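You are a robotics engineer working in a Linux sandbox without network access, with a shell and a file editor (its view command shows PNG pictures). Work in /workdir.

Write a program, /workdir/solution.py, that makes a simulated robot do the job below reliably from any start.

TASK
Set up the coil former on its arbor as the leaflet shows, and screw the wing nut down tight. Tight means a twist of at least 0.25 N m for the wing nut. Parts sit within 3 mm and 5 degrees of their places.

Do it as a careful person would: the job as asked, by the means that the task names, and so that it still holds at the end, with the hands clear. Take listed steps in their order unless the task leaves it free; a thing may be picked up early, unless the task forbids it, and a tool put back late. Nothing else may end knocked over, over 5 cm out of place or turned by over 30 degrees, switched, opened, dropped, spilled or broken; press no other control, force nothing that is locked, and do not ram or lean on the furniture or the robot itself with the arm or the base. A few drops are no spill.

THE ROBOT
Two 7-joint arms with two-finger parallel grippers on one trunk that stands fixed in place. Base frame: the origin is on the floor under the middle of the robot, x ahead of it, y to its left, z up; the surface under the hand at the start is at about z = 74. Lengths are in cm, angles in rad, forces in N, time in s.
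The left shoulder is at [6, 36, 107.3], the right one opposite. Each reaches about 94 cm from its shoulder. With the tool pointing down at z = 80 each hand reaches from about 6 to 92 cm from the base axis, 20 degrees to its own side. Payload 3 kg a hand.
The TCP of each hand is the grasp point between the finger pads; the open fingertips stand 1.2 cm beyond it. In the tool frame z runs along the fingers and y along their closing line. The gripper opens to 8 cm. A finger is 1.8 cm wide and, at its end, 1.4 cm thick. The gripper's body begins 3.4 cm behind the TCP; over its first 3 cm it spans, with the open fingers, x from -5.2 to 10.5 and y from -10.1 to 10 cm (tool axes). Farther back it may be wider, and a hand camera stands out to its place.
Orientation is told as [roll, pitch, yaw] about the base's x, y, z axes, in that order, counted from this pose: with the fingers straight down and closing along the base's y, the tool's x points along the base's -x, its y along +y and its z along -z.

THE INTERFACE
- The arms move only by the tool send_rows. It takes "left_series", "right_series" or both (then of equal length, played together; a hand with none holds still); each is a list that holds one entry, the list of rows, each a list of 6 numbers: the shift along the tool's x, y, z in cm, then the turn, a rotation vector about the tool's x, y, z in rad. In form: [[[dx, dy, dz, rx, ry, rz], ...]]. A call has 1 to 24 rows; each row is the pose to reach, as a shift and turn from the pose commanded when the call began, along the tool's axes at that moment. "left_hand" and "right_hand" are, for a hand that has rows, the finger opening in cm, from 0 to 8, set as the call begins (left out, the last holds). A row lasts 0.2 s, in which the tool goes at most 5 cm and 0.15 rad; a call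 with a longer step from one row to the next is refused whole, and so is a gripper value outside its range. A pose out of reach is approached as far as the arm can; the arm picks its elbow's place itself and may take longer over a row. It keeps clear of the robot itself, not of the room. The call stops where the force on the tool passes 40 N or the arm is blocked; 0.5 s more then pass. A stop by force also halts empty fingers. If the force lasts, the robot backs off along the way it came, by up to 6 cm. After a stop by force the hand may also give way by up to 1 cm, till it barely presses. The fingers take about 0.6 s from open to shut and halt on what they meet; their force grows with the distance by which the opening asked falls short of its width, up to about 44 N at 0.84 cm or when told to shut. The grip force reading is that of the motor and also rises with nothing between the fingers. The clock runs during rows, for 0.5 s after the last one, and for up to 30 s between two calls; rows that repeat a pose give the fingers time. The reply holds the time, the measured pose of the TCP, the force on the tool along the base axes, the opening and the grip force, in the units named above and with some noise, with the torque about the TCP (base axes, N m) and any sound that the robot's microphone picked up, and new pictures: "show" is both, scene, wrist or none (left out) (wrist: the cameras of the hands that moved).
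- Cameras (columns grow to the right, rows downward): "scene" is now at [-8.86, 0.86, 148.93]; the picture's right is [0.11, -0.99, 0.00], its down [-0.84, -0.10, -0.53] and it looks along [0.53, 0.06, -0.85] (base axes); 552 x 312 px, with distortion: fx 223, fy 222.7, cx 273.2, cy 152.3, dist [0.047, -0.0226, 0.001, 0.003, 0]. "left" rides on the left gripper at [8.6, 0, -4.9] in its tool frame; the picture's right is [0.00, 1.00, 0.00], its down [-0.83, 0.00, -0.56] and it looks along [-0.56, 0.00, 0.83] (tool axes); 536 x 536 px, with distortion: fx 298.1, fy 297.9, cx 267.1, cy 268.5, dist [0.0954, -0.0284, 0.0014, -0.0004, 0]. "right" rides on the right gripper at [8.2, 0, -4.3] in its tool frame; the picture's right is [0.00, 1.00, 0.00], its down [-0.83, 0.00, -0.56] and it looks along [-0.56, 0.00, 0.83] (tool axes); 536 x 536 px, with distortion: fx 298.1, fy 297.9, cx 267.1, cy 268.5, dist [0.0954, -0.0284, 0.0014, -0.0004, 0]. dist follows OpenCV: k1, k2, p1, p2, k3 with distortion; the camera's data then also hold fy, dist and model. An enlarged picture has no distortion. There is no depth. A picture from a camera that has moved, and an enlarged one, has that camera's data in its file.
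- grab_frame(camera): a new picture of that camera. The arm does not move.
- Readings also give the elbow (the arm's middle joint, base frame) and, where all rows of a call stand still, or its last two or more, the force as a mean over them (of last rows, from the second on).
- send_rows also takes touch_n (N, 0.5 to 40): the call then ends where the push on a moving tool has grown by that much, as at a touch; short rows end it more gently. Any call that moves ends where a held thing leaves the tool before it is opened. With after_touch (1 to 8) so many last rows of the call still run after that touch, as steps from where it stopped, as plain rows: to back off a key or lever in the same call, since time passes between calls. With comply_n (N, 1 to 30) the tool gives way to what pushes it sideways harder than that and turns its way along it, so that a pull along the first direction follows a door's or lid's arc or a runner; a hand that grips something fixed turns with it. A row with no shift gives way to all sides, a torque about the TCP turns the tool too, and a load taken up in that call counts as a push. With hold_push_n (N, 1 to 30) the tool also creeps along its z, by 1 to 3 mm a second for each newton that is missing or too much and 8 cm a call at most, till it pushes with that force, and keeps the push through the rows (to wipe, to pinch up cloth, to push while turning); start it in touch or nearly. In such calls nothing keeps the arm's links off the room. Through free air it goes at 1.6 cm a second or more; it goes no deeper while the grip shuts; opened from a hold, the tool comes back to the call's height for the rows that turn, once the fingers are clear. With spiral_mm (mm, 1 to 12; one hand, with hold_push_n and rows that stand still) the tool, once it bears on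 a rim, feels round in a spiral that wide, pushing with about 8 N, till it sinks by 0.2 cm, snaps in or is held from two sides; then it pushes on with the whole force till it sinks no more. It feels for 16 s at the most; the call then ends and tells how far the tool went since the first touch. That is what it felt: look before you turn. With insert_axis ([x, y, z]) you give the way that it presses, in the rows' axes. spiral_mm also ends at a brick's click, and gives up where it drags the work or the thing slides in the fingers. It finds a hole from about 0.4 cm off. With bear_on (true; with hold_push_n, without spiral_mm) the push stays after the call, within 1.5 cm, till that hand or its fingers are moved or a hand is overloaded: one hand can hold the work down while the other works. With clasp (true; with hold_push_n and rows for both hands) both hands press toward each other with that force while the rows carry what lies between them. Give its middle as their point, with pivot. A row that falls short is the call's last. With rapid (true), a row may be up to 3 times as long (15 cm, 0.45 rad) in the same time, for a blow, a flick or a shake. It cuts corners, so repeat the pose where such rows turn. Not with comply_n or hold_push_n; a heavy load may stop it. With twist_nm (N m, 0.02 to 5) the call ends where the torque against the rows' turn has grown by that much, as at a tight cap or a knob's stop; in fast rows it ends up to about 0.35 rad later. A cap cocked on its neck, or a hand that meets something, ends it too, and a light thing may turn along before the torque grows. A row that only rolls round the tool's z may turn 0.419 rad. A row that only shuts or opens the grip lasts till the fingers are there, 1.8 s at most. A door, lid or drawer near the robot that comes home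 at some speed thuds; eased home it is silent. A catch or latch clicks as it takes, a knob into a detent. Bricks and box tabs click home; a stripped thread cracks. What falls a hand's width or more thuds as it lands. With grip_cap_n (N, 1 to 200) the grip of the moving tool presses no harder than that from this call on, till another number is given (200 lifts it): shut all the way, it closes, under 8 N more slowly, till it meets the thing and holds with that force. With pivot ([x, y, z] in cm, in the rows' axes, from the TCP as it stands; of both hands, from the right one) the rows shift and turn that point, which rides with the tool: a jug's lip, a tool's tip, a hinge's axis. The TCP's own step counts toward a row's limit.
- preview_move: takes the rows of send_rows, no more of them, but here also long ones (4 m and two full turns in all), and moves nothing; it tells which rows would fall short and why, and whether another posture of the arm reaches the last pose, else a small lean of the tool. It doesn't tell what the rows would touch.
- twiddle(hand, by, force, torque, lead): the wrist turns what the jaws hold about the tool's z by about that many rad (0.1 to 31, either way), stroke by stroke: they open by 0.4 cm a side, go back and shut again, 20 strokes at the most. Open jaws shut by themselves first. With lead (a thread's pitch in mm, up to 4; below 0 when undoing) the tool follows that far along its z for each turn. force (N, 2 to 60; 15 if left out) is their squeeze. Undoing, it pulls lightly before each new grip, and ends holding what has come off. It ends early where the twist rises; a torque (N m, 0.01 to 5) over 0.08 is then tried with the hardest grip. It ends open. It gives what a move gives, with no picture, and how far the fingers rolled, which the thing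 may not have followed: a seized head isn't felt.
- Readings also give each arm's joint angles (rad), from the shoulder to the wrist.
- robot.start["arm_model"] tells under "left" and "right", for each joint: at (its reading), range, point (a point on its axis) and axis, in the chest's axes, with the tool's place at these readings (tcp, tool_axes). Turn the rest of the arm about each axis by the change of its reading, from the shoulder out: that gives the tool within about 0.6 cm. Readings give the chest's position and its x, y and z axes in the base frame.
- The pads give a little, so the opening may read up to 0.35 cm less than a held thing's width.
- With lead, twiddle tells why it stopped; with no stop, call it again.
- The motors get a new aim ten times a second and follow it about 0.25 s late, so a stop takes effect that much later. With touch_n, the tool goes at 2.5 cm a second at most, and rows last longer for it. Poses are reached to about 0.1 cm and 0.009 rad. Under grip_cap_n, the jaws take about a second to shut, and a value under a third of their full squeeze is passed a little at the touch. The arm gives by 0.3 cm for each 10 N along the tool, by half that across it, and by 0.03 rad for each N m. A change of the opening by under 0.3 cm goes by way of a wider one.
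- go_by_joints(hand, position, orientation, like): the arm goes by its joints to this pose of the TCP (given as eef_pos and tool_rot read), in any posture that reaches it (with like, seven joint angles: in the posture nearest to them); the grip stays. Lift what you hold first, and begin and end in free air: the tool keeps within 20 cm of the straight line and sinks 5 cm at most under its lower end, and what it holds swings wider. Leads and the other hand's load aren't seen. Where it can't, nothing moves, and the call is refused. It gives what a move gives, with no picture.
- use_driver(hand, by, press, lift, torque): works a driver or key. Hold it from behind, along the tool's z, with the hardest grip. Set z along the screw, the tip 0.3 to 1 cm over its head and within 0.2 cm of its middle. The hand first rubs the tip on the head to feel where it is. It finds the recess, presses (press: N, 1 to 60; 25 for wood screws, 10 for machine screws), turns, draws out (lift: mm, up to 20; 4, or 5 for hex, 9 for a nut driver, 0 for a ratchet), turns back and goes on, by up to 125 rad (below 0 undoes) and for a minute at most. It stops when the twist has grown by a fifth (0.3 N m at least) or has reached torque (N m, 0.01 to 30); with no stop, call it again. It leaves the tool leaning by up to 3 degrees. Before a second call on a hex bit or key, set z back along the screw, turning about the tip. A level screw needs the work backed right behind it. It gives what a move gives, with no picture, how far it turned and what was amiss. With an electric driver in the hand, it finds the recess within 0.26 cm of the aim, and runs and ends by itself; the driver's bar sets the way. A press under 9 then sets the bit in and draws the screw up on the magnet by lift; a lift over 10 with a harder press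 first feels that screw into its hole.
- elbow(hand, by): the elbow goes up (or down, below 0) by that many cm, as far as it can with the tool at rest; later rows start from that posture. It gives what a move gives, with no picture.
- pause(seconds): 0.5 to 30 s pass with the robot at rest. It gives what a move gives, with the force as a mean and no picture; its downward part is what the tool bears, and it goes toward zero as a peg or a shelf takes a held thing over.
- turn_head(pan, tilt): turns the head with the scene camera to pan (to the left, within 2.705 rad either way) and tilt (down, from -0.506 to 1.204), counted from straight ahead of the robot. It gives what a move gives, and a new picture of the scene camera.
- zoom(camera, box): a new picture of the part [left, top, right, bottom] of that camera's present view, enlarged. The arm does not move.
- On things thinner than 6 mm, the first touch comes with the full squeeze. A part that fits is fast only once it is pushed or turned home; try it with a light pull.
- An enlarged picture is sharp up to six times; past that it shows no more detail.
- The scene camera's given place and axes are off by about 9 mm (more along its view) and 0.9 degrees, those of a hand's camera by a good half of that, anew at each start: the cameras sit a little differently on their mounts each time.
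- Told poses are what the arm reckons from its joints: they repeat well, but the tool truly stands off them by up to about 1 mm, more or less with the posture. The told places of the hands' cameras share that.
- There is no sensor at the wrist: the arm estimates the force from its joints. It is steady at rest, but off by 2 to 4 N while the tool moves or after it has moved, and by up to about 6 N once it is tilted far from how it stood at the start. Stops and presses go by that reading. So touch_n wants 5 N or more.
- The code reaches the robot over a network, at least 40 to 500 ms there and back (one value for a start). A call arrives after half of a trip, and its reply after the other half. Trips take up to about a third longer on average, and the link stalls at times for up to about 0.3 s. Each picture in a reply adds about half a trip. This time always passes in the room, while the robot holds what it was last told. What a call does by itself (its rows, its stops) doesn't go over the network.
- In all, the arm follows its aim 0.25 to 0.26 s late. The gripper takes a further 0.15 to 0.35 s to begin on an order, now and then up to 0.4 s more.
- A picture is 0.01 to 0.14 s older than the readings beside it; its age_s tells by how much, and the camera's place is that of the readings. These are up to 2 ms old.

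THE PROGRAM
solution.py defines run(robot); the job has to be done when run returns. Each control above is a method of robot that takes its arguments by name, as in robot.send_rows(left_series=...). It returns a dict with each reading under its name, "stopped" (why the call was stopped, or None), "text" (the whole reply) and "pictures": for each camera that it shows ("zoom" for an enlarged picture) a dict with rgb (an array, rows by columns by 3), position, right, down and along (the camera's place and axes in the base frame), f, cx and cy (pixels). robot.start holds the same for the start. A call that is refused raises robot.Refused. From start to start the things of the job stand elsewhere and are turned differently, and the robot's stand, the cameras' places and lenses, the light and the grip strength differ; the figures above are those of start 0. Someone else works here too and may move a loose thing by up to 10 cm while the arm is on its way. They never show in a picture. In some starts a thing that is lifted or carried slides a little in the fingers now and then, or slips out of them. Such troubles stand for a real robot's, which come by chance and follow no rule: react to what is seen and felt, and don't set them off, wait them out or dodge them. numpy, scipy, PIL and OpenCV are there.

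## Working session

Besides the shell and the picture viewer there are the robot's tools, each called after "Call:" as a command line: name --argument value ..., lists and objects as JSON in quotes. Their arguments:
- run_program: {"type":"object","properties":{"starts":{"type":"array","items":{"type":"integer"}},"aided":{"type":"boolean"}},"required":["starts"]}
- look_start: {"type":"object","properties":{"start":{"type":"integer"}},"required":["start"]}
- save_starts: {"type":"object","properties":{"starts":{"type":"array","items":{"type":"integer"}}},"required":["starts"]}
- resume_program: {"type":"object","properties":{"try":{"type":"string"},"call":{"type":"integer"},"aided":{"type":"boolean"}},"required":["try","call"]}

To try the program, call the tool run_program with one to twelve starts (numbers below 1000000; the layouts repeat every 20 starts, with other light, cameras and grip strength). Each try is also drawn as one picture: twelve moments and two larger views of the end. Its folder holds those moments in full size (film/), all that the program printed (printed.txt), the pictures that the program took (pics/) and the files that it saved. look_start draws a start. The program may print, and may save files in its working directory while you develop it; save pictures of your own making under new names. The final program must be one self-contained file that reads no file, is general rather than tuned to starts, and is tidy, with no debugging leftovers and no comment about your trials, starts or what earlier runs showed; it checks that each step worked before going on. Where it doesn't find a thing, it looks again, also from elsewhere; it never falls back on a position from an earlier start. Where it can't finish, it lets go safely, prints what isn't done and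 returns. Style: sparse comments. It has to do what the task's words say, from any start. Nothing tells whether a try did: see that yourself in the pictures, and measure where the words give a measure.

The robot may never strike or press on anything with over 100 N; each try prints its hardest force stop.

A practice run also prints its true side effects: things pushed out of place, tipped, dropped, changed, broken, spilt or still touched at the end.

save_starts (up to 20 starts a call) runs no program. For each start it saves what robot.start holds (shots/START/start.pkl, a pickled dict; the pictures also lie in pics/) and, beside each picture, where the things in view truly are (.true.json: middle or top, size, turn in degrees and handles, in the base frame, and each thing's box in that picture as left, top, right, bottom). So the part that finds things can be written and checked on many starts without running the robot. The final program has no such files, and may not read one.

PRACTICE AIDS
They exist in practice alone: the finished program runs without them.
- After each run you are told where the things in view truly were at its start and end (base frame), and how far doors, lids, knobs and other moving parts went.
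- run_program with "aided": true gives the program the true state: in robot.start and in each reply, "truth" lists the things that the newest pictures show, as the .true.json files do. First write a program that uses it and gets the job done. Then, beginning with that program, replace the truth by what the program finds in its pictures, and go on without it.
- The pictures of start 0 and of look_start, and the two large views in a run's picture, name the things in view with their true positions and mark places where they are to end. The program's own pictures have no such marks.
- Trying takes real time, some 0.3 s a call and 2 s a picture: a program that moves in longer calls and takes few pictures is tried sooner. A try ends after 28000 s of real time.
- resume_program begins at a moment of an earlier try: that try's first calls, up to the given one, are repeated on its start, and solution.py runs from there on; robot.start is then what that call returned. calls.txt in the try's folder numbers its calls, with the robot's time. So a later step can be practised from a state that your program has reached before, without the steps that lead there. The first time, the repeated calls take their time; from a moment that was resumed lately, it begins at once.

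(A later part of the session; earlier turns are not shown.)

View /workdir/pics/scenes.png

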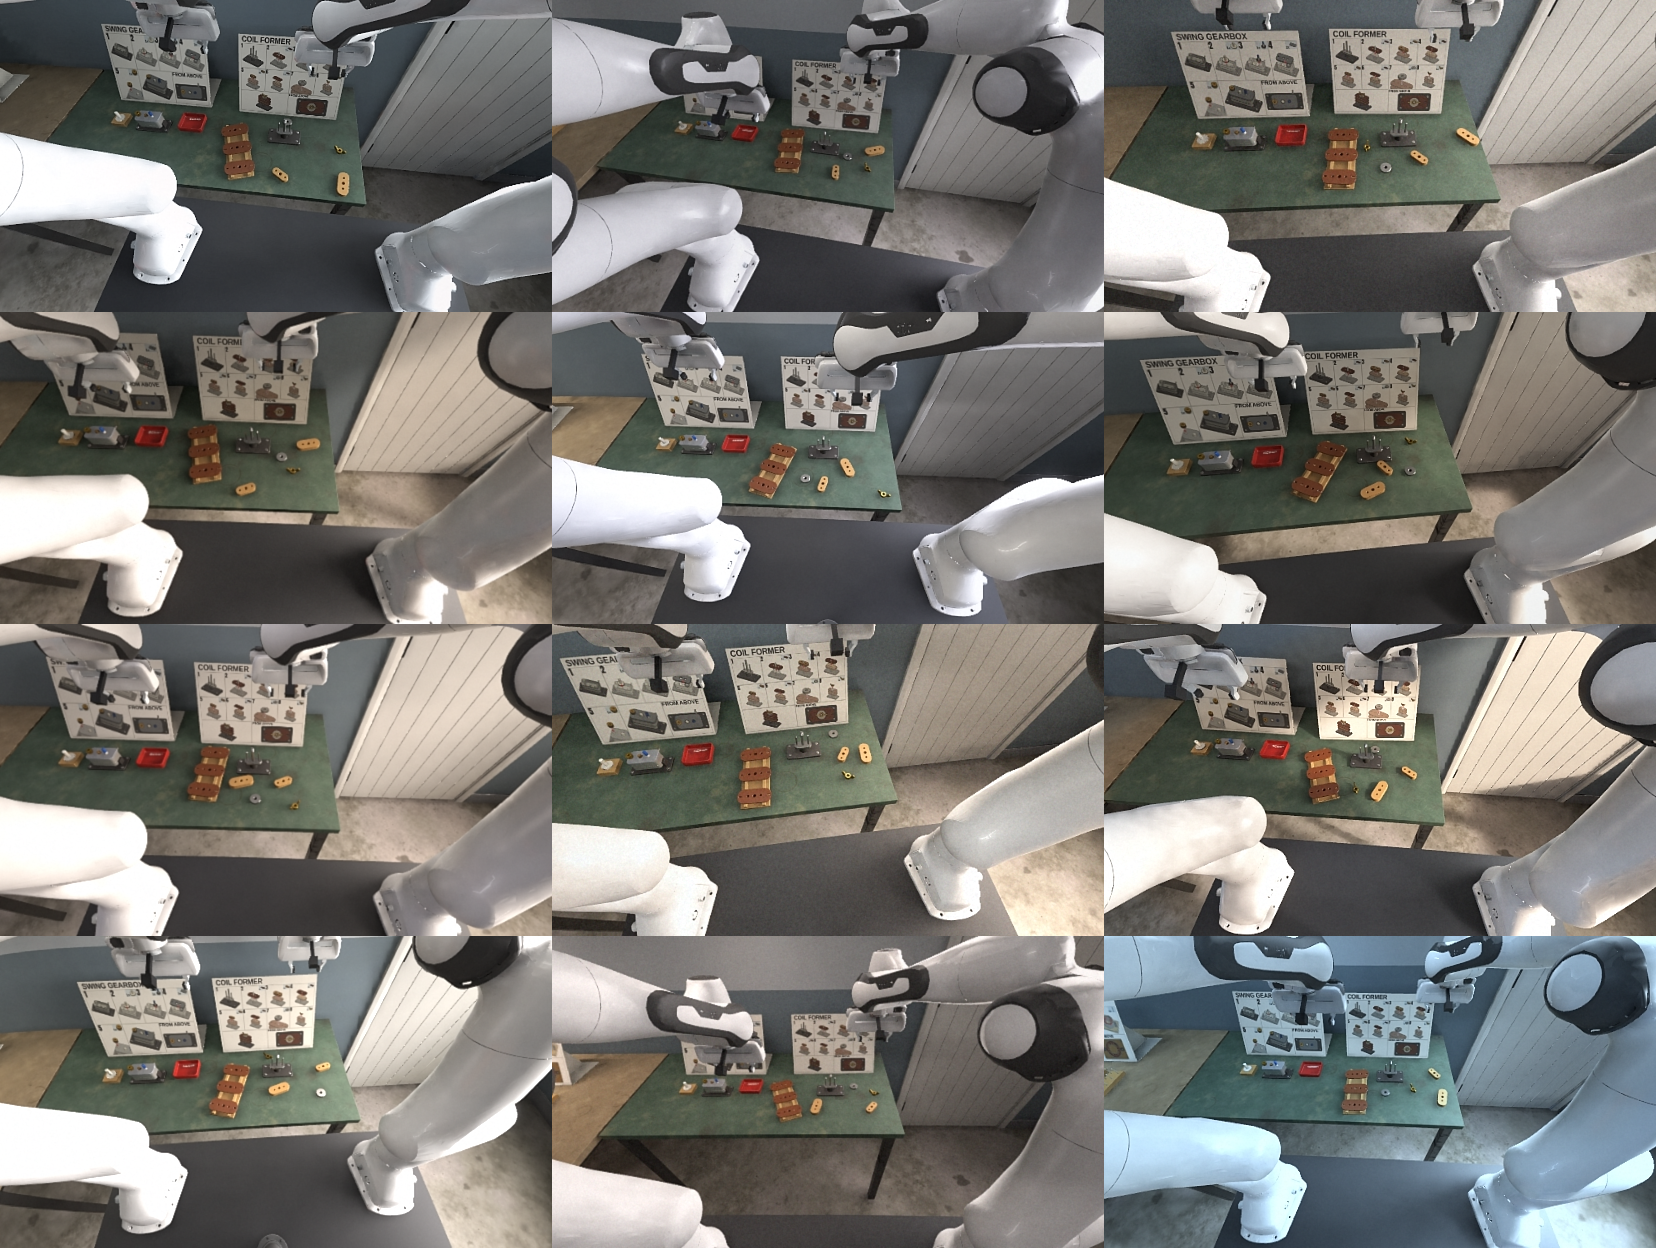

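```bash
cd /workdir; python3 -c "
from PIL import Image
W=Image.new('RGB',(552*3,312*3))
for s in range(12,20):
    W.paste(Image.open(f'/workdir/shots/{s}/pics/000_scene.png'),(552*((s-12)%3),312*((s-12)//3)))
W.save('/workdir/pics/scenes.png')
"
cat > solution.py <<'E'
import numpy as np
from PIL import Image
def run(robot):
    def sv(r,n):
        for c,p in r['pictures'].items():
            Image.fromarray(p['rgb']).save(f'{n}_{c}.png'); print(n,c,{k:v for k,v in p.items() if k!='rgb'},p['rgb'].shape)
    r=robot.zoom(camera='scene',box=[215,20,350,125]); sv(r,'leaf')
    r=robot.zoom(camera='scene',box=[215,20,285,75]); sv(r,'leaf1')
    r=robot.zoom(camera='scene',box=[275,20,345,75]); sv(r,'leaf2')
    r=robot.zoom(camera='scene',box=[215,65,285,120]); sv(r,'leaf3')
    r=robot.zoom(camera='scene',box=[275,65,345,120]); sv(r,'leaf4')
    r=robot.zoom(camera='scene',box=[205,110,385,200]); sv(r,'parts')
    print(r['text'])
    print(r.keys())
E
```

```text
(no output)
```

View /workdir/pics/scenes.png

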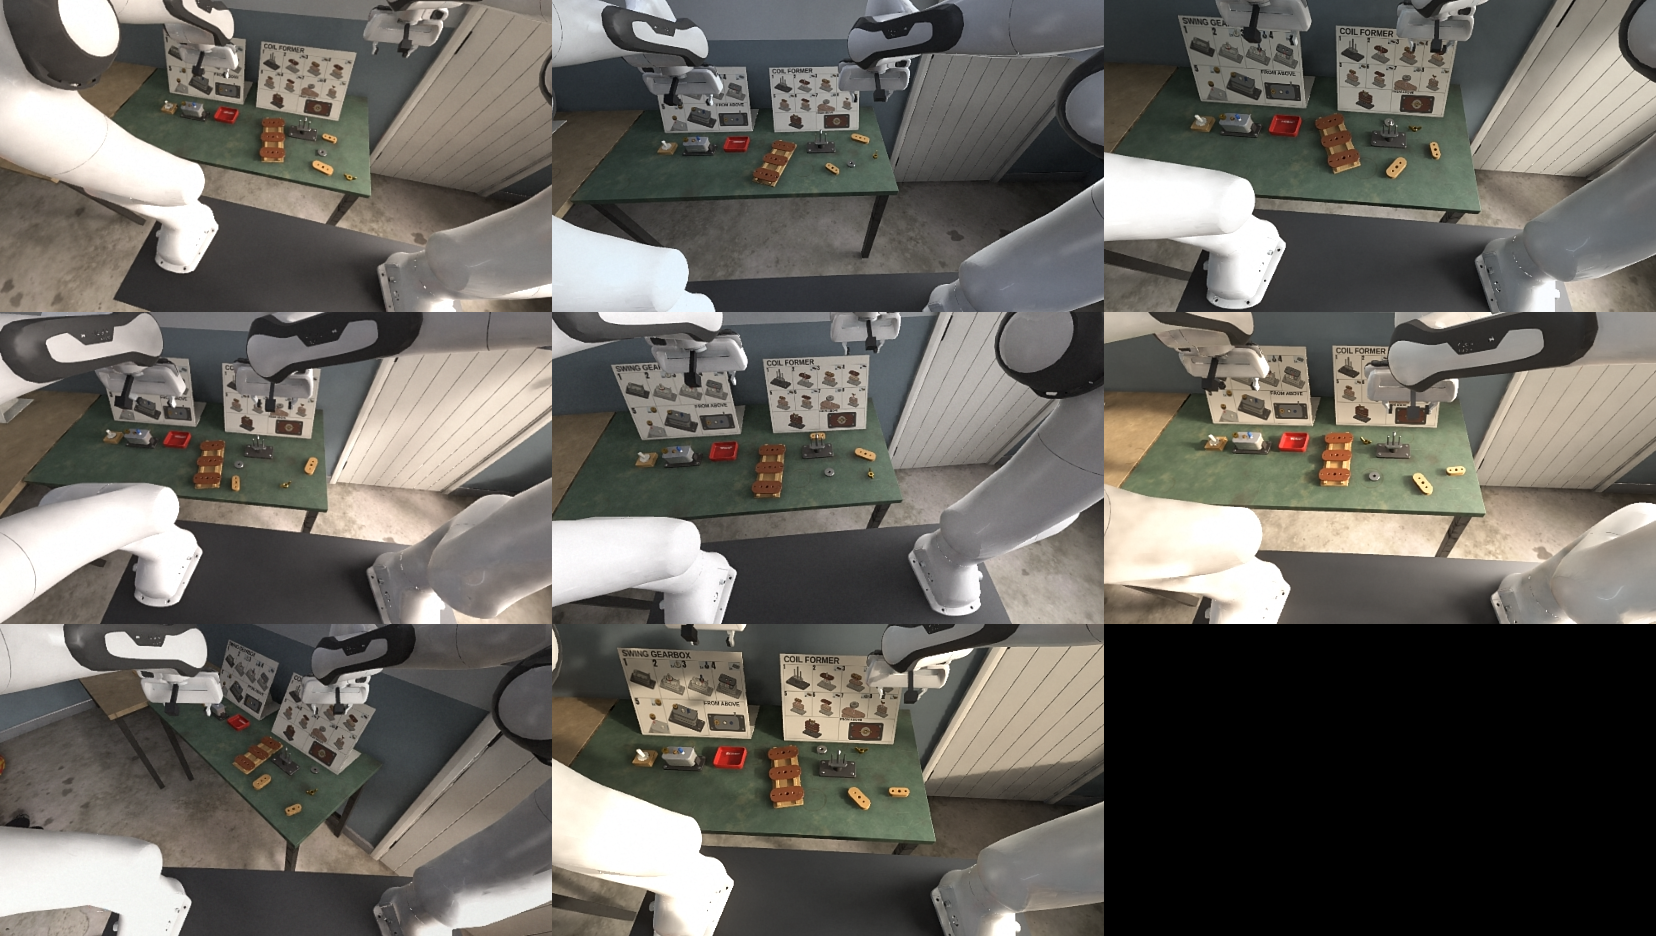

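Call:
run_program --starts '[2]' --aided true

```text
start 2: the program ran to its end; ended at 2 s after 6 calls; force stops 0; side effects: none; picture: runs/003_start2/film.png
truly, at the start (base frame, cm): former cheek middle [34.8, 9.8, 75.9], turned -94.0 degrees; large former block middle [50.6, -36.2, 74.8], turned -138.0 degrees; former cheek middle [43.6, 9.4, 75.9], turned -92.0 degrees; small former block middle [42.0, -17.3, 74.8], turned 46.0 degrees; former cheek middle [52.4, 9.1, 75.9], turned -90.0 degrees; clamp collar middle [38.5, -5.6, 74.5], turned -14.0 degrees; wing nut middle [47.2, 0.6, 75.2], turned 170.0 degrees; coil former leaflet middle [73.5, -8.3, 87.3], turned -92.0 degrees; gearbox leaflet middle [73.4, 44.0, 87.3], turned -90.0 degrees; clutch spindle middle [51.0, 42.3, 79.6], turned -90.0 degrees; gear cover middle [51.0, 44.0, 79.8], turned -90.0 degrees; stripped gear middle [51.0, 44.7, 78.6], turned -90.0 degrees; scrap tray middle [53.5, 28.0, 75.2], turned -90.0 degrees
truly, at the end (base frame, cm): former cheek middle [34.8, 9.8, 75.9], turned -94.0 degrees; large former block middle [50.6, -36.2, 74.8], turned -138.0 degrees; former cheek middle [43.6, 9.4, 75.9], turned -92.0 degrees; small former block middle [42.0, -17.3, 74.8], turned 46.0 degrees; former cheek middle [52.4, 9.1, 75.9], turned -90.0 degrees; clamp collar middle [38.5, -5.6, 74.5], turned -14.0 degrees; wing nut middle [47.2, 0.6, 75.2], turned 170.0 degrees; coil former leaflet middle [73.5, -8.3, 87.3], turned -92.0 degrees; gearbox leaflet middle [73.4, 44.0, 87.3], turned -90.0 degrees; clutch spindle middle [51.0, 42.3, 79.6], turned -90.0 degrees; gear cover middle [51.0, 44.0, 79.8], turned -90.0 degrees; stripped gear middle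 [51.0, 44.7, 78.6], turned -90.0 degrees; scrap tray middle [53.5, 28.0, 75.2], turned -90.0 degrees
leaf zoom {'position': array([ -8.3 ,  -0.37, 149.5 ]), 'right': array([-0.0464, -0.9989,  0.    ]), 'down': array([-0.8043,  0.0374, -0.5931]), 'along': array([ 0.5924, -0.0275, -0.8052]), 'f': 785.1, 'cx': 248.5, 'cy': 396.6, 'age_s': 0.036} (315, 552, 3)
leaf1 zoom {'position': array([ -8.3 ,  -0.37, 149.5 ]), 'right': array([-0.0464, -0.9989,  0.    ]), 'down': array([-0.8043,  0.0374, -0.5931]), 'along': array([ 0.5924, -0.0275, -0.8052]), 'f': 1507.9, 'cx': 410.3, 'cy': 762.2, 'age_s': 0.031} (315, 552, 3)
leaf2 zoom {'position': array([ -8.3 ,  -0.37, 149.5 ]), 'right': array([-0.0464, -0.9989,  0.    ]), 'down': array([-0.8043,  0.0374, -0.5931]), 'along': array([ 0.5924, -0.0275, -0.8052]), 'f': 1501.2, 'cx': 65.9, 'cy': 758.3, 'age_s': 0.049} (315, 552, 3)
leaf3 zoom {'position': array([ -8.3 ,  -0.37, 149.5 ]), 'right': array([-0.0464, -0.9989,  0.    ]), 'down': array([-0.8043,  0.0374, -0.5931]), 'along': array([ 0.5924, -0.0275, -0.8052]), 'f': 1490.1, 'cx': 408.9, 'cy': 499.6, 'age_s': 0.045} (315, 552, 3)
leaf4 zoom {'position': array([ -8.3 ,  -0.37, 149.5 ]), 'right': array([-0.0464, -0.9989,  0.    ]), 'down': array([-0.8043,  0.0374, -0.5931]), 'along': array([ 0.5924, -0.0275, -0.8052]), 'f': 1490.1, 'cx': 66.6, 'cy': 499.1, 'age_s': 0.04} (315, 552, 3)
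parts zoom {'position': array([ -8.3 ,  -0.37, 149.5 ]), 'right': array([-0.0464, -0.9989,  0.    ]), 'down': array([-0.8043,  0.0374, -0.5931]), 'along': array([ 0.5924, -0.0275, -0.8052]), 'f': 803.2, 'cx': 210.6, 'cy': 148.9, 'age_s': 0.035} (315, 552, 3)
3.09 times; it has an f, cx and cy of its own
dict_keys(['stopped', 'text', '3.09 times; it has an f, cx and cy of its own', 'truth', 'pictures'])
```

```bash
cd /workdir; ls -R runs/003_start2; python3 -c "
from PIL import Image
W=Image.new('RGB',(552*3,315*2))
import glob
for i,n in enumerate(['leaf1','leaf2','leaf','leaf3','leaf4','parts']):
    W.paste(Image.open(glob.glob(f'runs/003_start2/**/{n}_zoom.png',recursive=True)[0]),(552*(i%3),315*(i//3)))
W.save('/workdir/pics/t.png')
"
```

```text
runs/003_start2:
calls.txt
film
film.png
leaf1_zoom.png
leaf2_zoom.png
leaf3_zoom.png
leaf4_zoom.png
leaf_zoom.png
parts_zoom.png
pics
printed.txt
solution.py

runs/003_start2/film:
00_0s.png
01_0s.png
02_0s.png
03_0s.png
04_0s.png
05_0s.png
06_2s.png
07_2s.png
08_2s.png
09_2s.png
10_2s.png
11_2s.png

runs/003_start2/pics:
000_left.json
000_left.png
000_right.json
000_right.png
000_scene.json
000_scene.png
001_zoom.json
001_zoom.png
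002_zoom.json
002_zoom.png
003_zoom.json
003_zoom.png
004_zoom.json
004_zoom.png
005_zoom.json
005_zoom.png
006_zoom.json
006_zoom.png
```

View /workdir/pics/t.png

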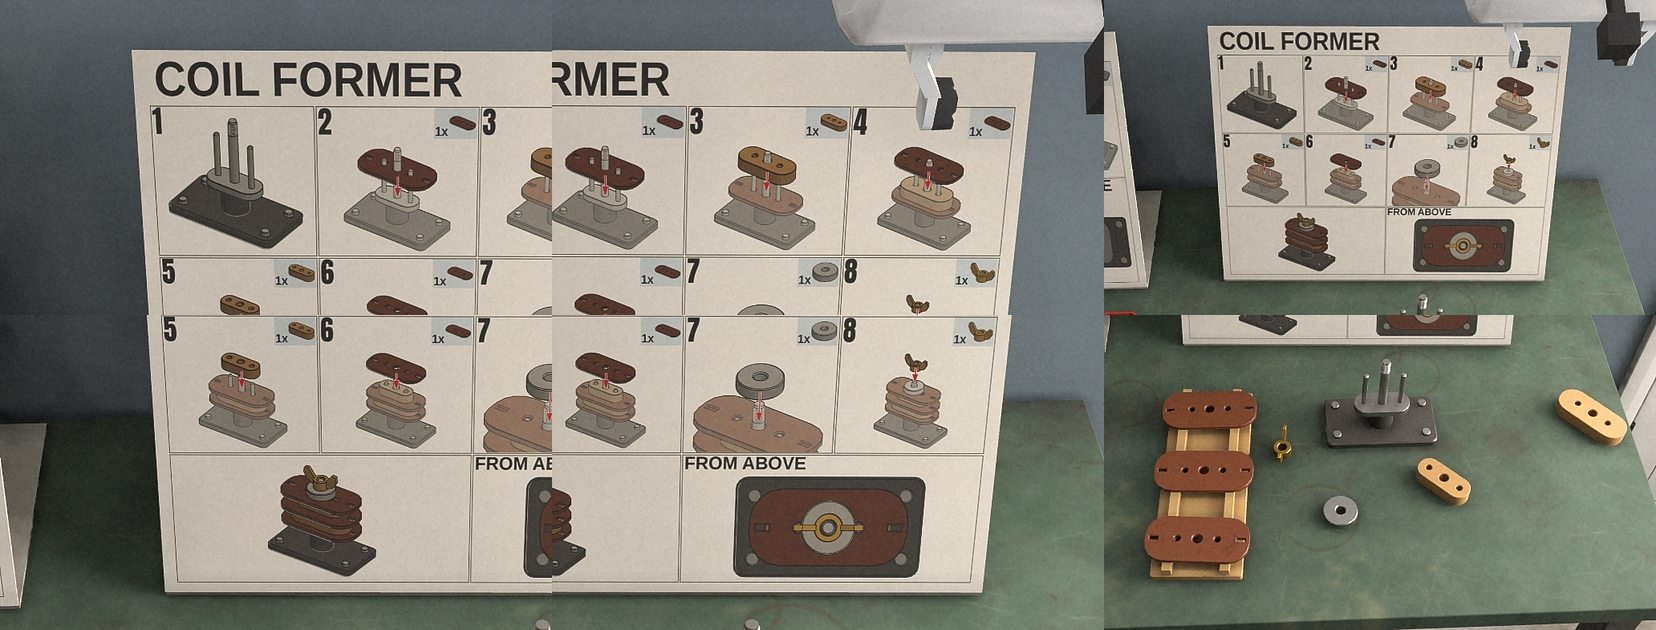

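View /workdir/runs/003_start2/film.png

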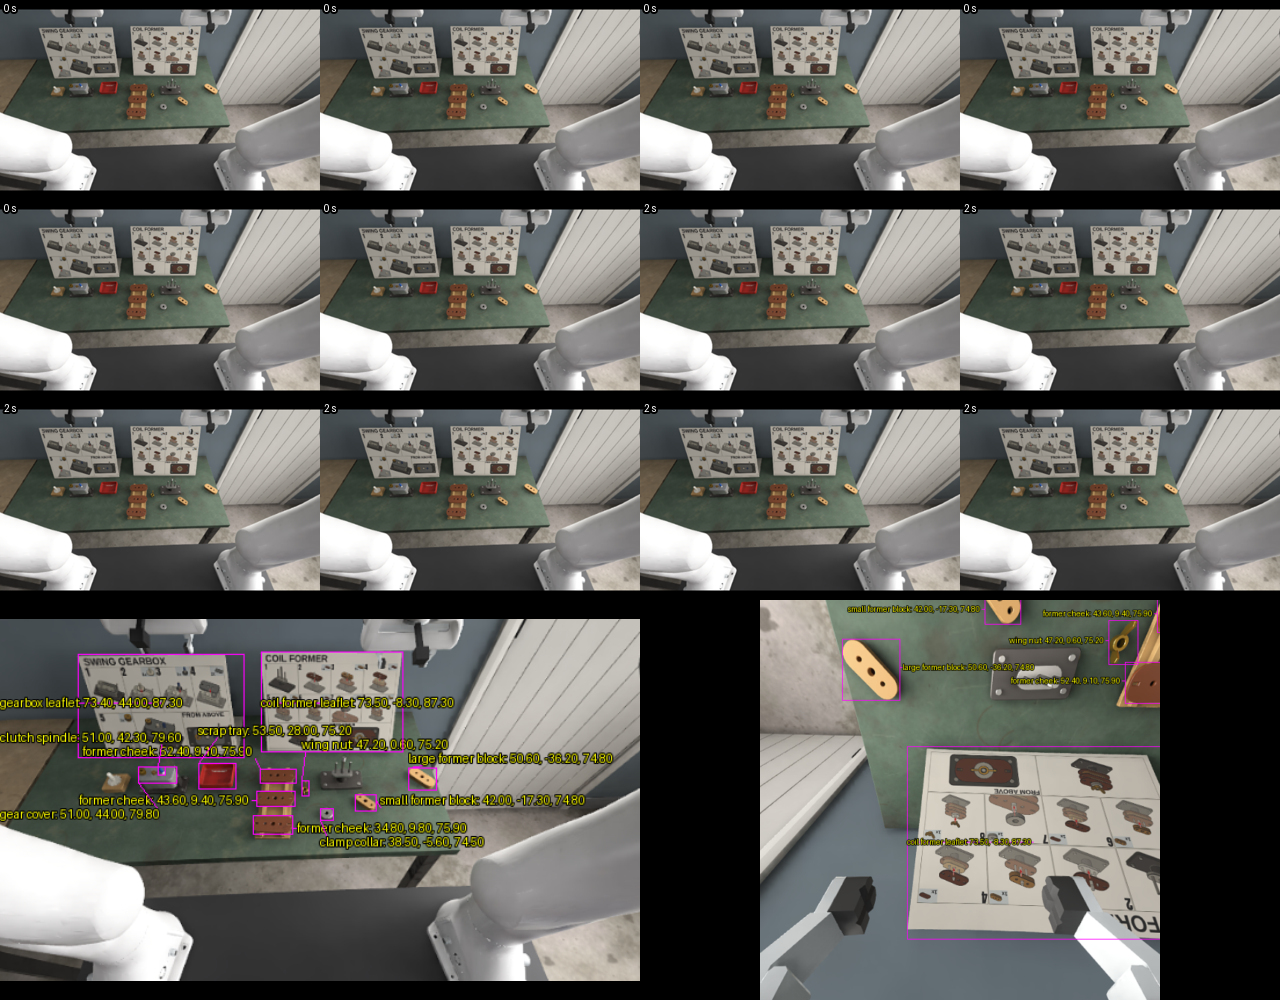

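```bash
mkdir -p /workdir/dev; cd /workdir; cat > dev/base.py <<'E'
import numpy as np, pickle, time, os
from scipy.spatial.transform import Rotation as Rot
from PIL import Image
DOWN = np.diag([-1.0, 1.0, -1.0])
def rz(a): return Rot.from_rotvec([0,0,a]).as_matrix()
def ry(a): return Rot.from_rotvec([0,a,0]).as_matrix()
def rx(a): return Rot.from_rotvec([a,0,0]).as_matrix()
class Dev:
    def __init__(s, robot):
        s.robot=robot; s.last=dict(robot.start); s.log=[]
    def call(s,name,**k):
        r=getattr(s.robot,name)(**k)
        if 'left_eef_pos' in r or 'right_eef_pos' in r: s.last.update(r)
        if r.get('stopped'): print('STOP',name,r['stopped'])
        return r
    def pose(s,h):
        return np.array(s.last[h+'_eef_pos'],float), Rot.from_euler('xyz',s.last[h+'_tool_rot']).as_matrix()@DOWN
    def move(s,h,p,R,step=3.0,grip=None,**k):
        while True:
            p0,R0=s.pose(h)
            d=R0.T@(np.array(p,float)-p0); w=Rot.from_matrix(R0.T@R).as_rotvec()
            n=int(max(1,np.ceil(np.linalg.norm(d)/step),np.ceil(np.linalg.norm(w)/0.14)))
            rows=[list(np.r_[d,w]*min(1,i/n)) for i in range(1,min(n+1,24)+1)]
            if grip is not None: k[h+'_hand']=grip
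            r=s.call('send_rows',**{h+'_series':[rows]},**k)
            if n<=24 or r['stopped']: return r
    def keep(s,r,name,h=None):
        for c,p in r['pictures'].items():
            e=dict(p); e['name']=name; e['cam']=c; e['hand']=h
            e['read']={k:v for k,v in s.last.items() if k not in('pictures','text','arm_model')}
            e['truth']=r.get('truth')
            s.log.append(e); Image.fromarray(p['rgb']).save(f'{name}.png')
        return p
    def frame(s,h,name): return s.keep(s.call('grab_frame',camera=h),name,h)
    def zoom_at(s,h,pt,mag,name):
        c=s.robot.start['pictures'][h]
        if h=='scene': pos=c['position']; A=np.array([c['right'],c['down'],c['along']])
        else:
            st=s.robot.start
            p0=np.array(st[h+'_eef_pos']); R0=Rot.from_euler('xyz',st[h+'_tool_rot']).as_matrix()@DOWN
            p,R=s.pose(h)
            pos=p+R@R0.T@(c['position']-p0); A=np.array([c['right'],c['down'],c['along']])@R0@R.T
        q=A@(np.array(pt)-pos); x=q[:2]/q[2]; r2=x@x; k=c['dist']
        x=x*(1+k[0]*r2+k[1]*r2*r2)
        u=c['f']*x+[c['cx'],c['cy']]; H,W=c['rgb'].shape[:2]
        w,hh=W/mag/2,H/mag/2
        u=np.clip(u,[w,hh],[W-w,H-hh])
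        return s.keep(s.call('zoom',camera=h,box=[float(u[0]-w),float(u[1]-hh),float(u[0]+w),float(u[1]+hh)]),name,h)
    def save(s): pickle.dump(s.log,open('log.pkl','wb'))
E
cat > dev/mont.py <<'E'
import sys,glob
from PIL import Image, ImageDraw
cols=int(sys.argv[1]); fs=sys.argv[2:]
ims=[Image.open(f).convert('RGB') for f in fs]
w=max(i.width for i in ims); h=max(i.height for i in ims)
W=Image.new('RGB',(w*cols,h*((len(ims)+cols-1)//cols)))
for k,i in enumerate(ims):
    ImageDraw.Draw(i).text((3,3),'/'.join(fs[k].split('/')[-2:]),fill=(255,255,0))
    W.paste(i,(w*(k%cols),h*(k//cols)))
W.save('/workdir/pics/t.png')
E
cat dev/base.py > solution.py; cat >> solution.py <<'E'
def run(robot):
    d=Dev(robot); print(os.getcwd(), os.listdir('.'))
    A=np.array([51,-11,80.])
    r=d.move('right',[50,-11,100],DOWN); print(r['text']); print(r.keys())
    d.frame('right','a0'); d.zoom_at('right',A,2.5,'a0z')
    d.move('right',[59.2,-11,98],DOWN)
    d.frame('right','a1'); d.zoom_at('right',A,2.5,'a1z')
    d.move('right',[42,-11,92],DOWN)
    d.move('right',[42,-11,85],DOWN)
    d.frame('right','a2'); d.zoom_at('right',A+[0,0,2],2.5,'a2z')
    d.move('right',[42,-11,95],DOWN)
    d.move('right',[51,-20,95],rz(np.pi/2)@DOWN)
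    d.move('right',[51,-21,87],rz(np.pi/2)@DOWN)
    d.frame('right','a3'); d.zoom_at('right',A+[0,0,2],2.5,'a3z')
    d.move('right',[51,-21,95],rz(np.pi/2)@DOWN)
    d.move('right',[50.2,-17.3,95],DOWN)
    d.zoom_at('right',[42,-17.3,75],3,'sb')
    d.move('right',[46.7,-5.6,95],DOWN)
    d.zoom_at('right',[38.5,-5.6,75],5,'col')
    d.move('right',[55.4,0.6,95],DOWN)
    d.zoom_at('right',[47.2,0.6,75],5,'nut')
    d.move('right',[51.8,9.4,95],DOWN)
    d.zoom_at('right',[43.6,9.4,76],2.2,'ch')
    d.move('right',[47.2,-4,95],rz(np.pi/2)@DOWN)
    d.zoom_at('right',[47.2,0.6,75],5,'nut2')
    d.move('right',[58.8,-36.2,95],DOWN)
    d.zoom_at('right',[50.6,-36.2,75],3,'lb')
    d.save()
E
```

```text
(no output)
```

Call:
run_program --starts '[2]' --aided true

```text
start 2: the program ran to its end; ended at 38 s after 28 calls; force stops 0; side effects: none; picture: runs/004_start2/film.png
truly, at the start (base frame, cm): former cheek middle [34.8, 9.8, 75.9], turned -94.0 degrees; large former block middle [50.6, -36.2, 74.8], turned -138.0 degrees; former cheek middle [43.6, 9.4, 75.9], turned -92.0 degrees; small former block middle [42.0, -17.3, 74.8], turned 46.0 degrees; former cheek middle [52.4, 9.1, 75.9], turned -90.0 degrees; clamp collar middle [38.5, -5.6, 74.5], turned -14.0 degrees; wing nut middle [47.2, 0.6, 75.2], turned 170.0 degrees; coil former leaflet middle [73.5, -8.3, 87.3], turned -92.0 degrees; gearbox leaflet middle [73.4, 44.0, 87.3], turned -90.0 degrees; clutch spindle middle [51.0, 42.3, 79.6], turned -90.0 degrees; gear cover middle [51.0, 44.0, 79.8], turned -90.0 degrees; stripped gear middle [51.0, 44.7, 78.6], turned -90.0 degrees; scrap tray middle [53.5, 28.0, 75.2], turned -90.0 degrees
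truly, at the end (base frame, cm): former cheek middle [34.8, 9.8, 75.9], turned -94.0 degrees; large former block middle [50.6, -36.2, 74.8], turned -138.0 degrees; former cheek middle [43.6, 9.4, 75.9], turned -92.0 degrees; small former block middle [42.0, -17.3, 74.8], turned 46.0 degrees; former cheek middle [52.4, 9.1, 75.9], turned -90.0 degrees; clamp collar middle [38.5, -5.6, 74.5], turned -14.0 degrees; wing nut middle [47.2, 0.6, 75.2], turned 170.0 degrees; coil former leaflet middle [73.5, -8.3, 87.3], turned -92.0 degrees; gearbox leaflet middle [73.4, 44.0, 87.3], turned -90.0 degrees; clutch spindle middle [51.0, 42.3, 79.6], turned -90.0 degrees; gear cover middle [51.0, 44.0, 79.8], turned -90.0 degrees; stripped gear middle [51.0, 44.7, 78.6], turned -90.0 degrees; scrap tray middle [53.5, 28.0, 75.2], turned -90.0 degrees
/workdir/runs/004_start2 ['.link', 'solution.py', 'printed.txt', 'pics']
time: 2.1
left_eef_pos: [59.23, 30.08, 113.25]
left_tool_rot: [0.0, -0.002, -0.002]
left_wrist_force: [-0.3, 0.1, 0.4]
left_ft_torque: [0.02, 0.03, -0.02]
left_grip_width: 8.0
left_gripper_force: 0.0
left_joint angles: [0.091, -0.075, 0.019, 1.998, 0.002, 1.218, 0.108]
left_elbow: [11.8, 35.3, 139.39]
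right_eef_pos: [50.01, -10.96, 99.98]
right_tool_rot: [0.0, -0.002, -0.002]
right_wrist_force: [1.0, -1.5, -1.5]
right_ft_torque: [0.29, -0.06, -0.02]
right_grip_width: 8.0
right_gripper_force: 0.0
right_joint angles: [0.272, -0.035, 0.244, 2.307, 0.01, 0.867, 0.511]
right_elbow: [12.09, -32.2, 139.21]
right joints allow a turn about the tool's z of: [1.571, -4.014]
chest position: [-0.01, 0.01, 107.3]
chest axes: [[1.0, 0.0001, 0.0], [-0.0001, 1.0, 0.0], [0.0, 0.0, 1.0]]
head pan, tilt: [-0.047, 0.935]
dict_keys(['stopped', 'text', 'time', 'left_eef_pos', 'left_tool_rot', 'left_wrist_force', 'left_ft_torque', 'left_grip_width', 'left_gripper_force', 'left_joint angles', 'left_elbow', 'right_eef_pos', 'right_tool_rot', 'right_wrist_force', 'right_ft_torque', 'right_grip_width', 'right_gripper_force', 'right_joint angles', 'right_elbow', "right joints allow a turn about the tool's z of", 'chest position', 'chest axes', 'head pan, tilt', 'truth', 'pictures'])
```

```bash
cd /workdir/runs/004_start2; python3 ../../dev/mont.py 3 a0.png a0z.png a1z.png a2.png a2z.png a3z.png; cp ../../pics/t.png ../../pics/t1.png;  python3 ../../dev/mont.py 3 sb.png col.png nut.png ch.png nut2.png lb.png
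```

```text
(no output)
```

View /workdir/pics/t1.png

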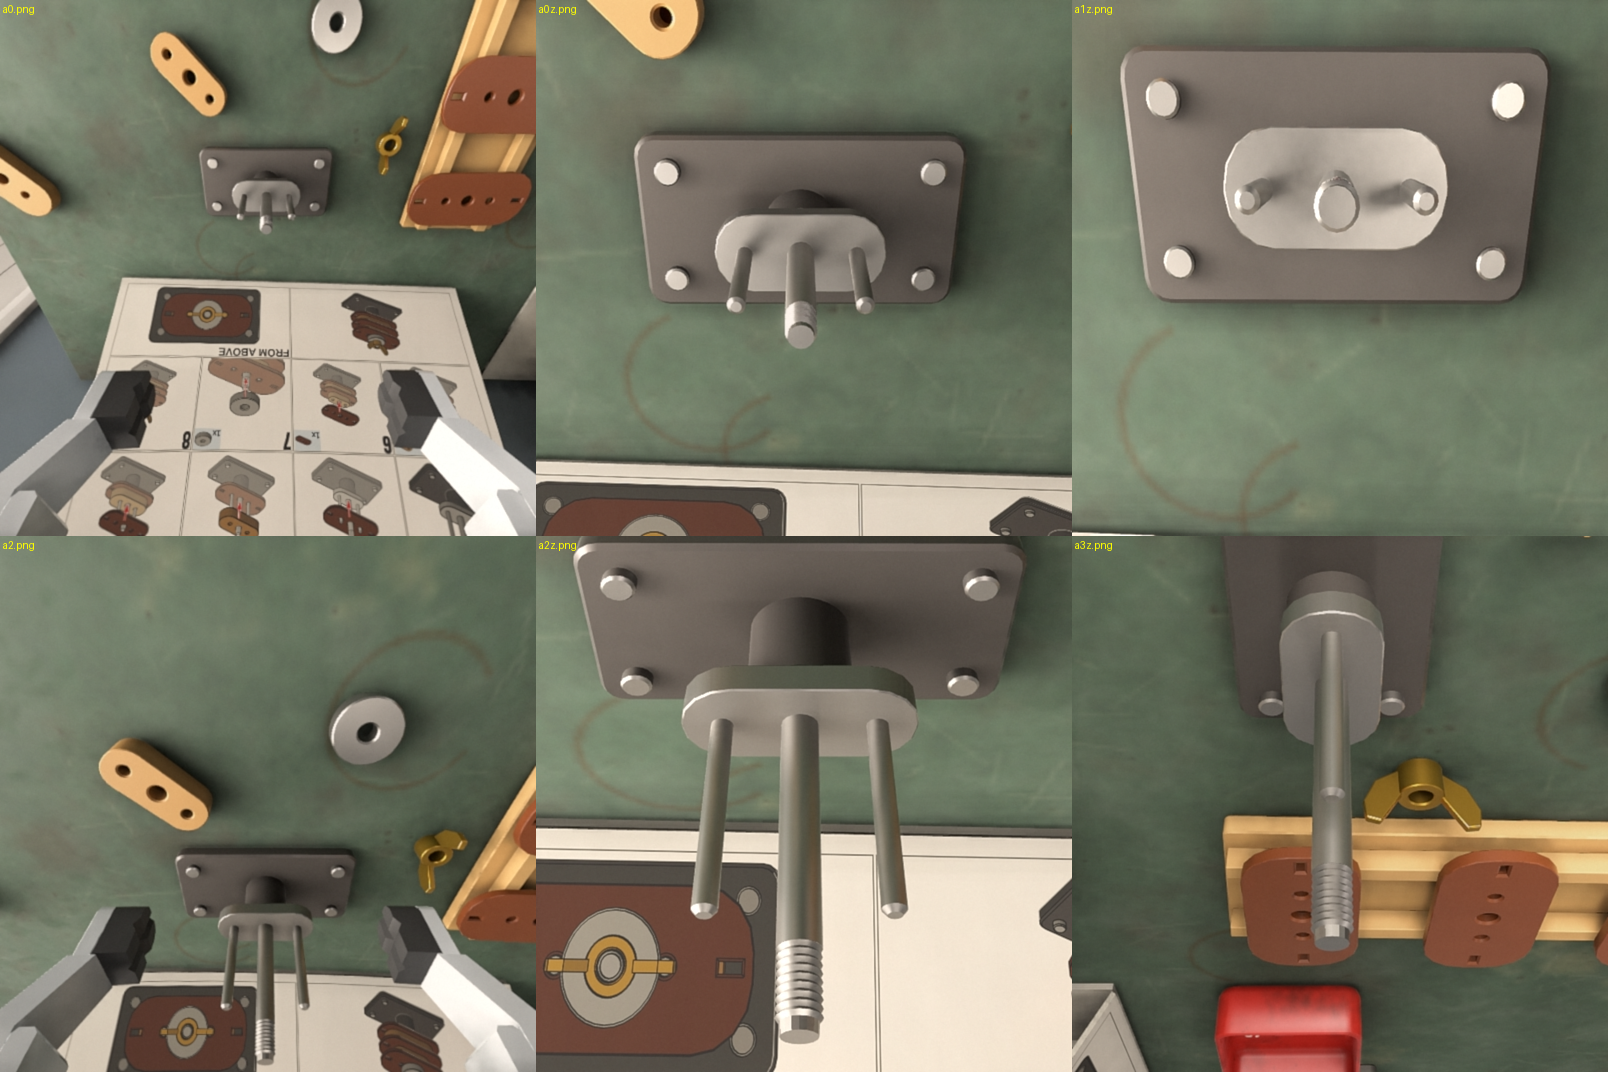

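View /workdir/pics/t.png

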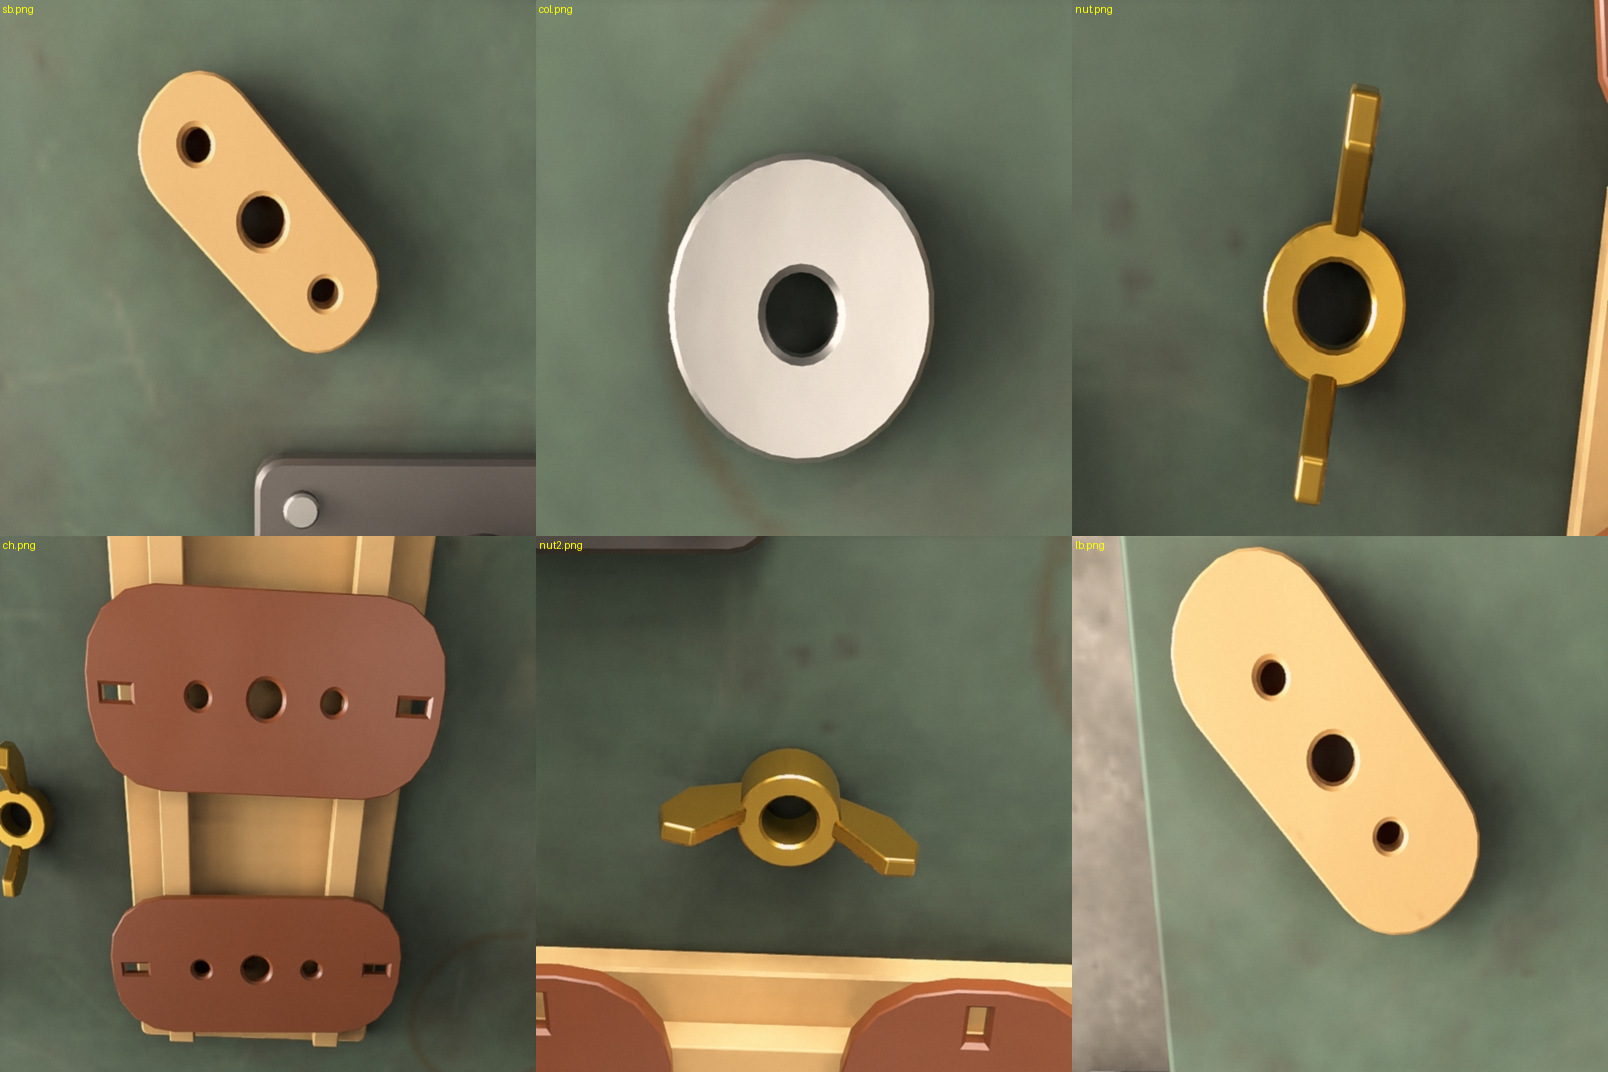

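```bash
cd /workdir; cat > dev/tri.py <<'E'
import pickle,numpy as np
from scipy.optimize import least_squares
from scipy.spatial.transform import Rotation as Rot
L={e['name']:e for e in pickle.load(open('runs/004_start2/log.pkl','rb'))}
obs={'a0z':dict(b0=(130,171),b1=(397,172),b2=(141,278),b3=(386,278),p0=(200,305),p1=(329,306),s=(265,335)),
'a1z':dict(b0=(89,98),b1=(436,99),b2=(106,262),b3=(419,263),p0=(175,200),p1=(353,201),s=(264,206)),
'a2z':dict(b0=(82,51),b1=(446,52),b2=(101,149),b3=(427,149),p0=(168,377),p1=(358,377),s=(263,500),f0=(186,187),f1=(342,187),fs=(264,188)),
'a3z':dict(s=(260,405),b3=(199,171),b1=(320,170),p0=(261,257),f0=(260,101))}
obs['a0z'].update(f0=(208,252),f1=(321,252))
names=sorted({k for o in obs.values() for k in o}-{'fs'})
def cam(e,x):
    A=np.array([e['right'],e['down'],e['along']])
    return e['position']+A.T@x[:3], Rot.from_rotvec(x[3:6]).as_matrix()@A
def res(x):
    r=[]
    for n,o in obs.items():
        e=L[n]; c,A=cam(e,x)
        for k,u in o.items():
            if k not in names: continue
            q=A@(x[6+3*names.index(k):][:3]-c)
            r+=list(e['f']*q[:2]/q[2]+[e['cx'],e['cy']]-u)
    return np.r_[r,x[:3]/0.3,x[3:6]/0.005]
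s=least_squares(res,np.r_[np.zeros(6),np.tile([51,-11,80.],len(names))])
np.set_printoptions(precision=3,suppress=True)
print(s.x[:6],np.abs(s.fun).max())
for i,n in enumerate(names): print(n,s.x[6+3*i:][:3])
def back(n,u,z):
    e=L[n]; c,A=cam(e,s.x); d=A.T@np.r_[(np.array(u)-[e['cx'],e['cy']])/e['f'],1]
    return c+d*(z-c[2])/d[2]
def dist(n,a,b,z): return np.linalg.norm(back(n,a,z)-back(n,b,z))
for n,e in L.items(): print(n,e['f'],e['cx'],e['cy'],e['position'])
print('sb holes',dist('sb',(195,144),(324,294),75.6),'big',dist('sb',(237,221),(289,221),75.6),dist('sb',(241,221),(285,221),75.5),'small',dist('sb',(177,144),(214,144),75.6),dist('sb',(183,144),(210,144),75.5), back('sb',(263,221),75.6))
print('col',dist('col',(133,312),(398,312),74.9),dist('col',(138,312),(393,312),75),dist('col',(222,314),(310,314),75),dist('col',(229,314),(302,314),74.9))
print('nut',dist('nut',(192,305),(333,305),75),dist('nut',(221,305),(305,305),75),dist('nut',(226,305),(300,305),75),dist('nut',(278,110),(306,112),76.4))
print('ch',dist('ch',(197,160),(334,167),76.2),dist('ch',(246,163),(286,163),76.2),dist('ch',(184,160),(211,160),76.2),dist('ch',(86,140),(445,150),76.2))
print('lb',dist('lb',(198,141),(318,300),75.6))
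E
python3 dev/tri.py
cat dev/base.py > solution.py; cat >> solution.py <<'E'
def run(robot):
    d=Dev(robot)
    d.move('right',[42,-8,105],DOWN)
    d.move('left',[42,30,115],DOWN)
    R=rz(-np.pi/2)@ry(-0.98)@DOWN
    r=d.move('left',[42,22,108],R); print(r['text'])
    d.frame('left','g0')
    d.zoom_at('left',[42,-8,110],1.5,'g0z')
    d.move('right',[42,-8,105],rz(np.pi/2)@DOWN)
    d.zoom_at('left',[42,-8,110],1.3,'g1z')
    d.move('right',[42,-8,105],rz(-np.pi/2)@DOWN)
    d.zoom_at('left',[42,-8,110],1.3,'g2z')
    d.zoom_at('left',[42,-8,106],3,'g3z')
    d.zoom_at('scene',[42,-8,110],2,'g4z')
    d.save()
E
```

```text
[-0.079 -0.512 -0.339 -0.001 -0.006  0.001] 1.7050853594334403
b0 [ 48.704 -16.273  74.783]
b1 [48.698 -5.869 74.852]
b2 [ 53.105 -16.253  74.809]
b3 [53.112 -5.868 74.845]
f0 [ 50.886 -13.154  77.681]
f1 [50.871 -8.944 77.682]
p0 [ 50.92  -13.166  82.286]
p1 [50.942 -8.981 82.31 ]
s [ 50.914 -11.074  84.495]
a0 298.1 267.1 268.5 [ 41.27 -11.05 104.91]
a0z 755.2 266.7 435.7 [ 41.28 -11.06 104.92]
a1 298.1 267.1 268.5 [ 50.43 -11.08 102.98]
a1z 755.5 263.1 653.6 [ 50.43 -11.09 102.97]
a2 298.1 267.1 268.5 [ 33.22 -11.    89.98]
a2z 756.3 267.5 -118.5 [ 33.21 -11.    89.99]
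a3 298.1 267.1 268.5 [ 50.86 -29.74  91.93]
a3z 756.3 264.8 -118.5 [ 50.85 -29.73  91.94]
sb 907.7 262.9 785.3 [ 41.44 -17.35  99.86]
col 1522.6 260.2 1244.8 [37.96 -5.62 99.95]
nut 1522.6 263.8 1250.9 [46.71  0.5  99.95]
ch 665.9 266.4 576.0 [43.09  9.3  99.86]
nut2 1495.2 257.8 425.7 [ 47.12 -12.63 100.05]
lb 908.1 261.8 785.6 [ 50.11 -36.28  99.98]
sb holes 4.115298245794995 big 1.1809711624872448 1.0034040155075794 small 0.8070675529145785 0.5913735570100148 [ 41.897 -17.338  75.6  ]
col 3.7204350118815266 3.565747107248578 1.23130328224658 1.0255159749179048
nut 1.9638695236550565 1.1699692418198162 1.030687183268563 0.3477891242130259
ch 4.144445743094345 1.208500074398784 0.8129521657882309 10.710658993607044
lb 4.1233415257449995
```

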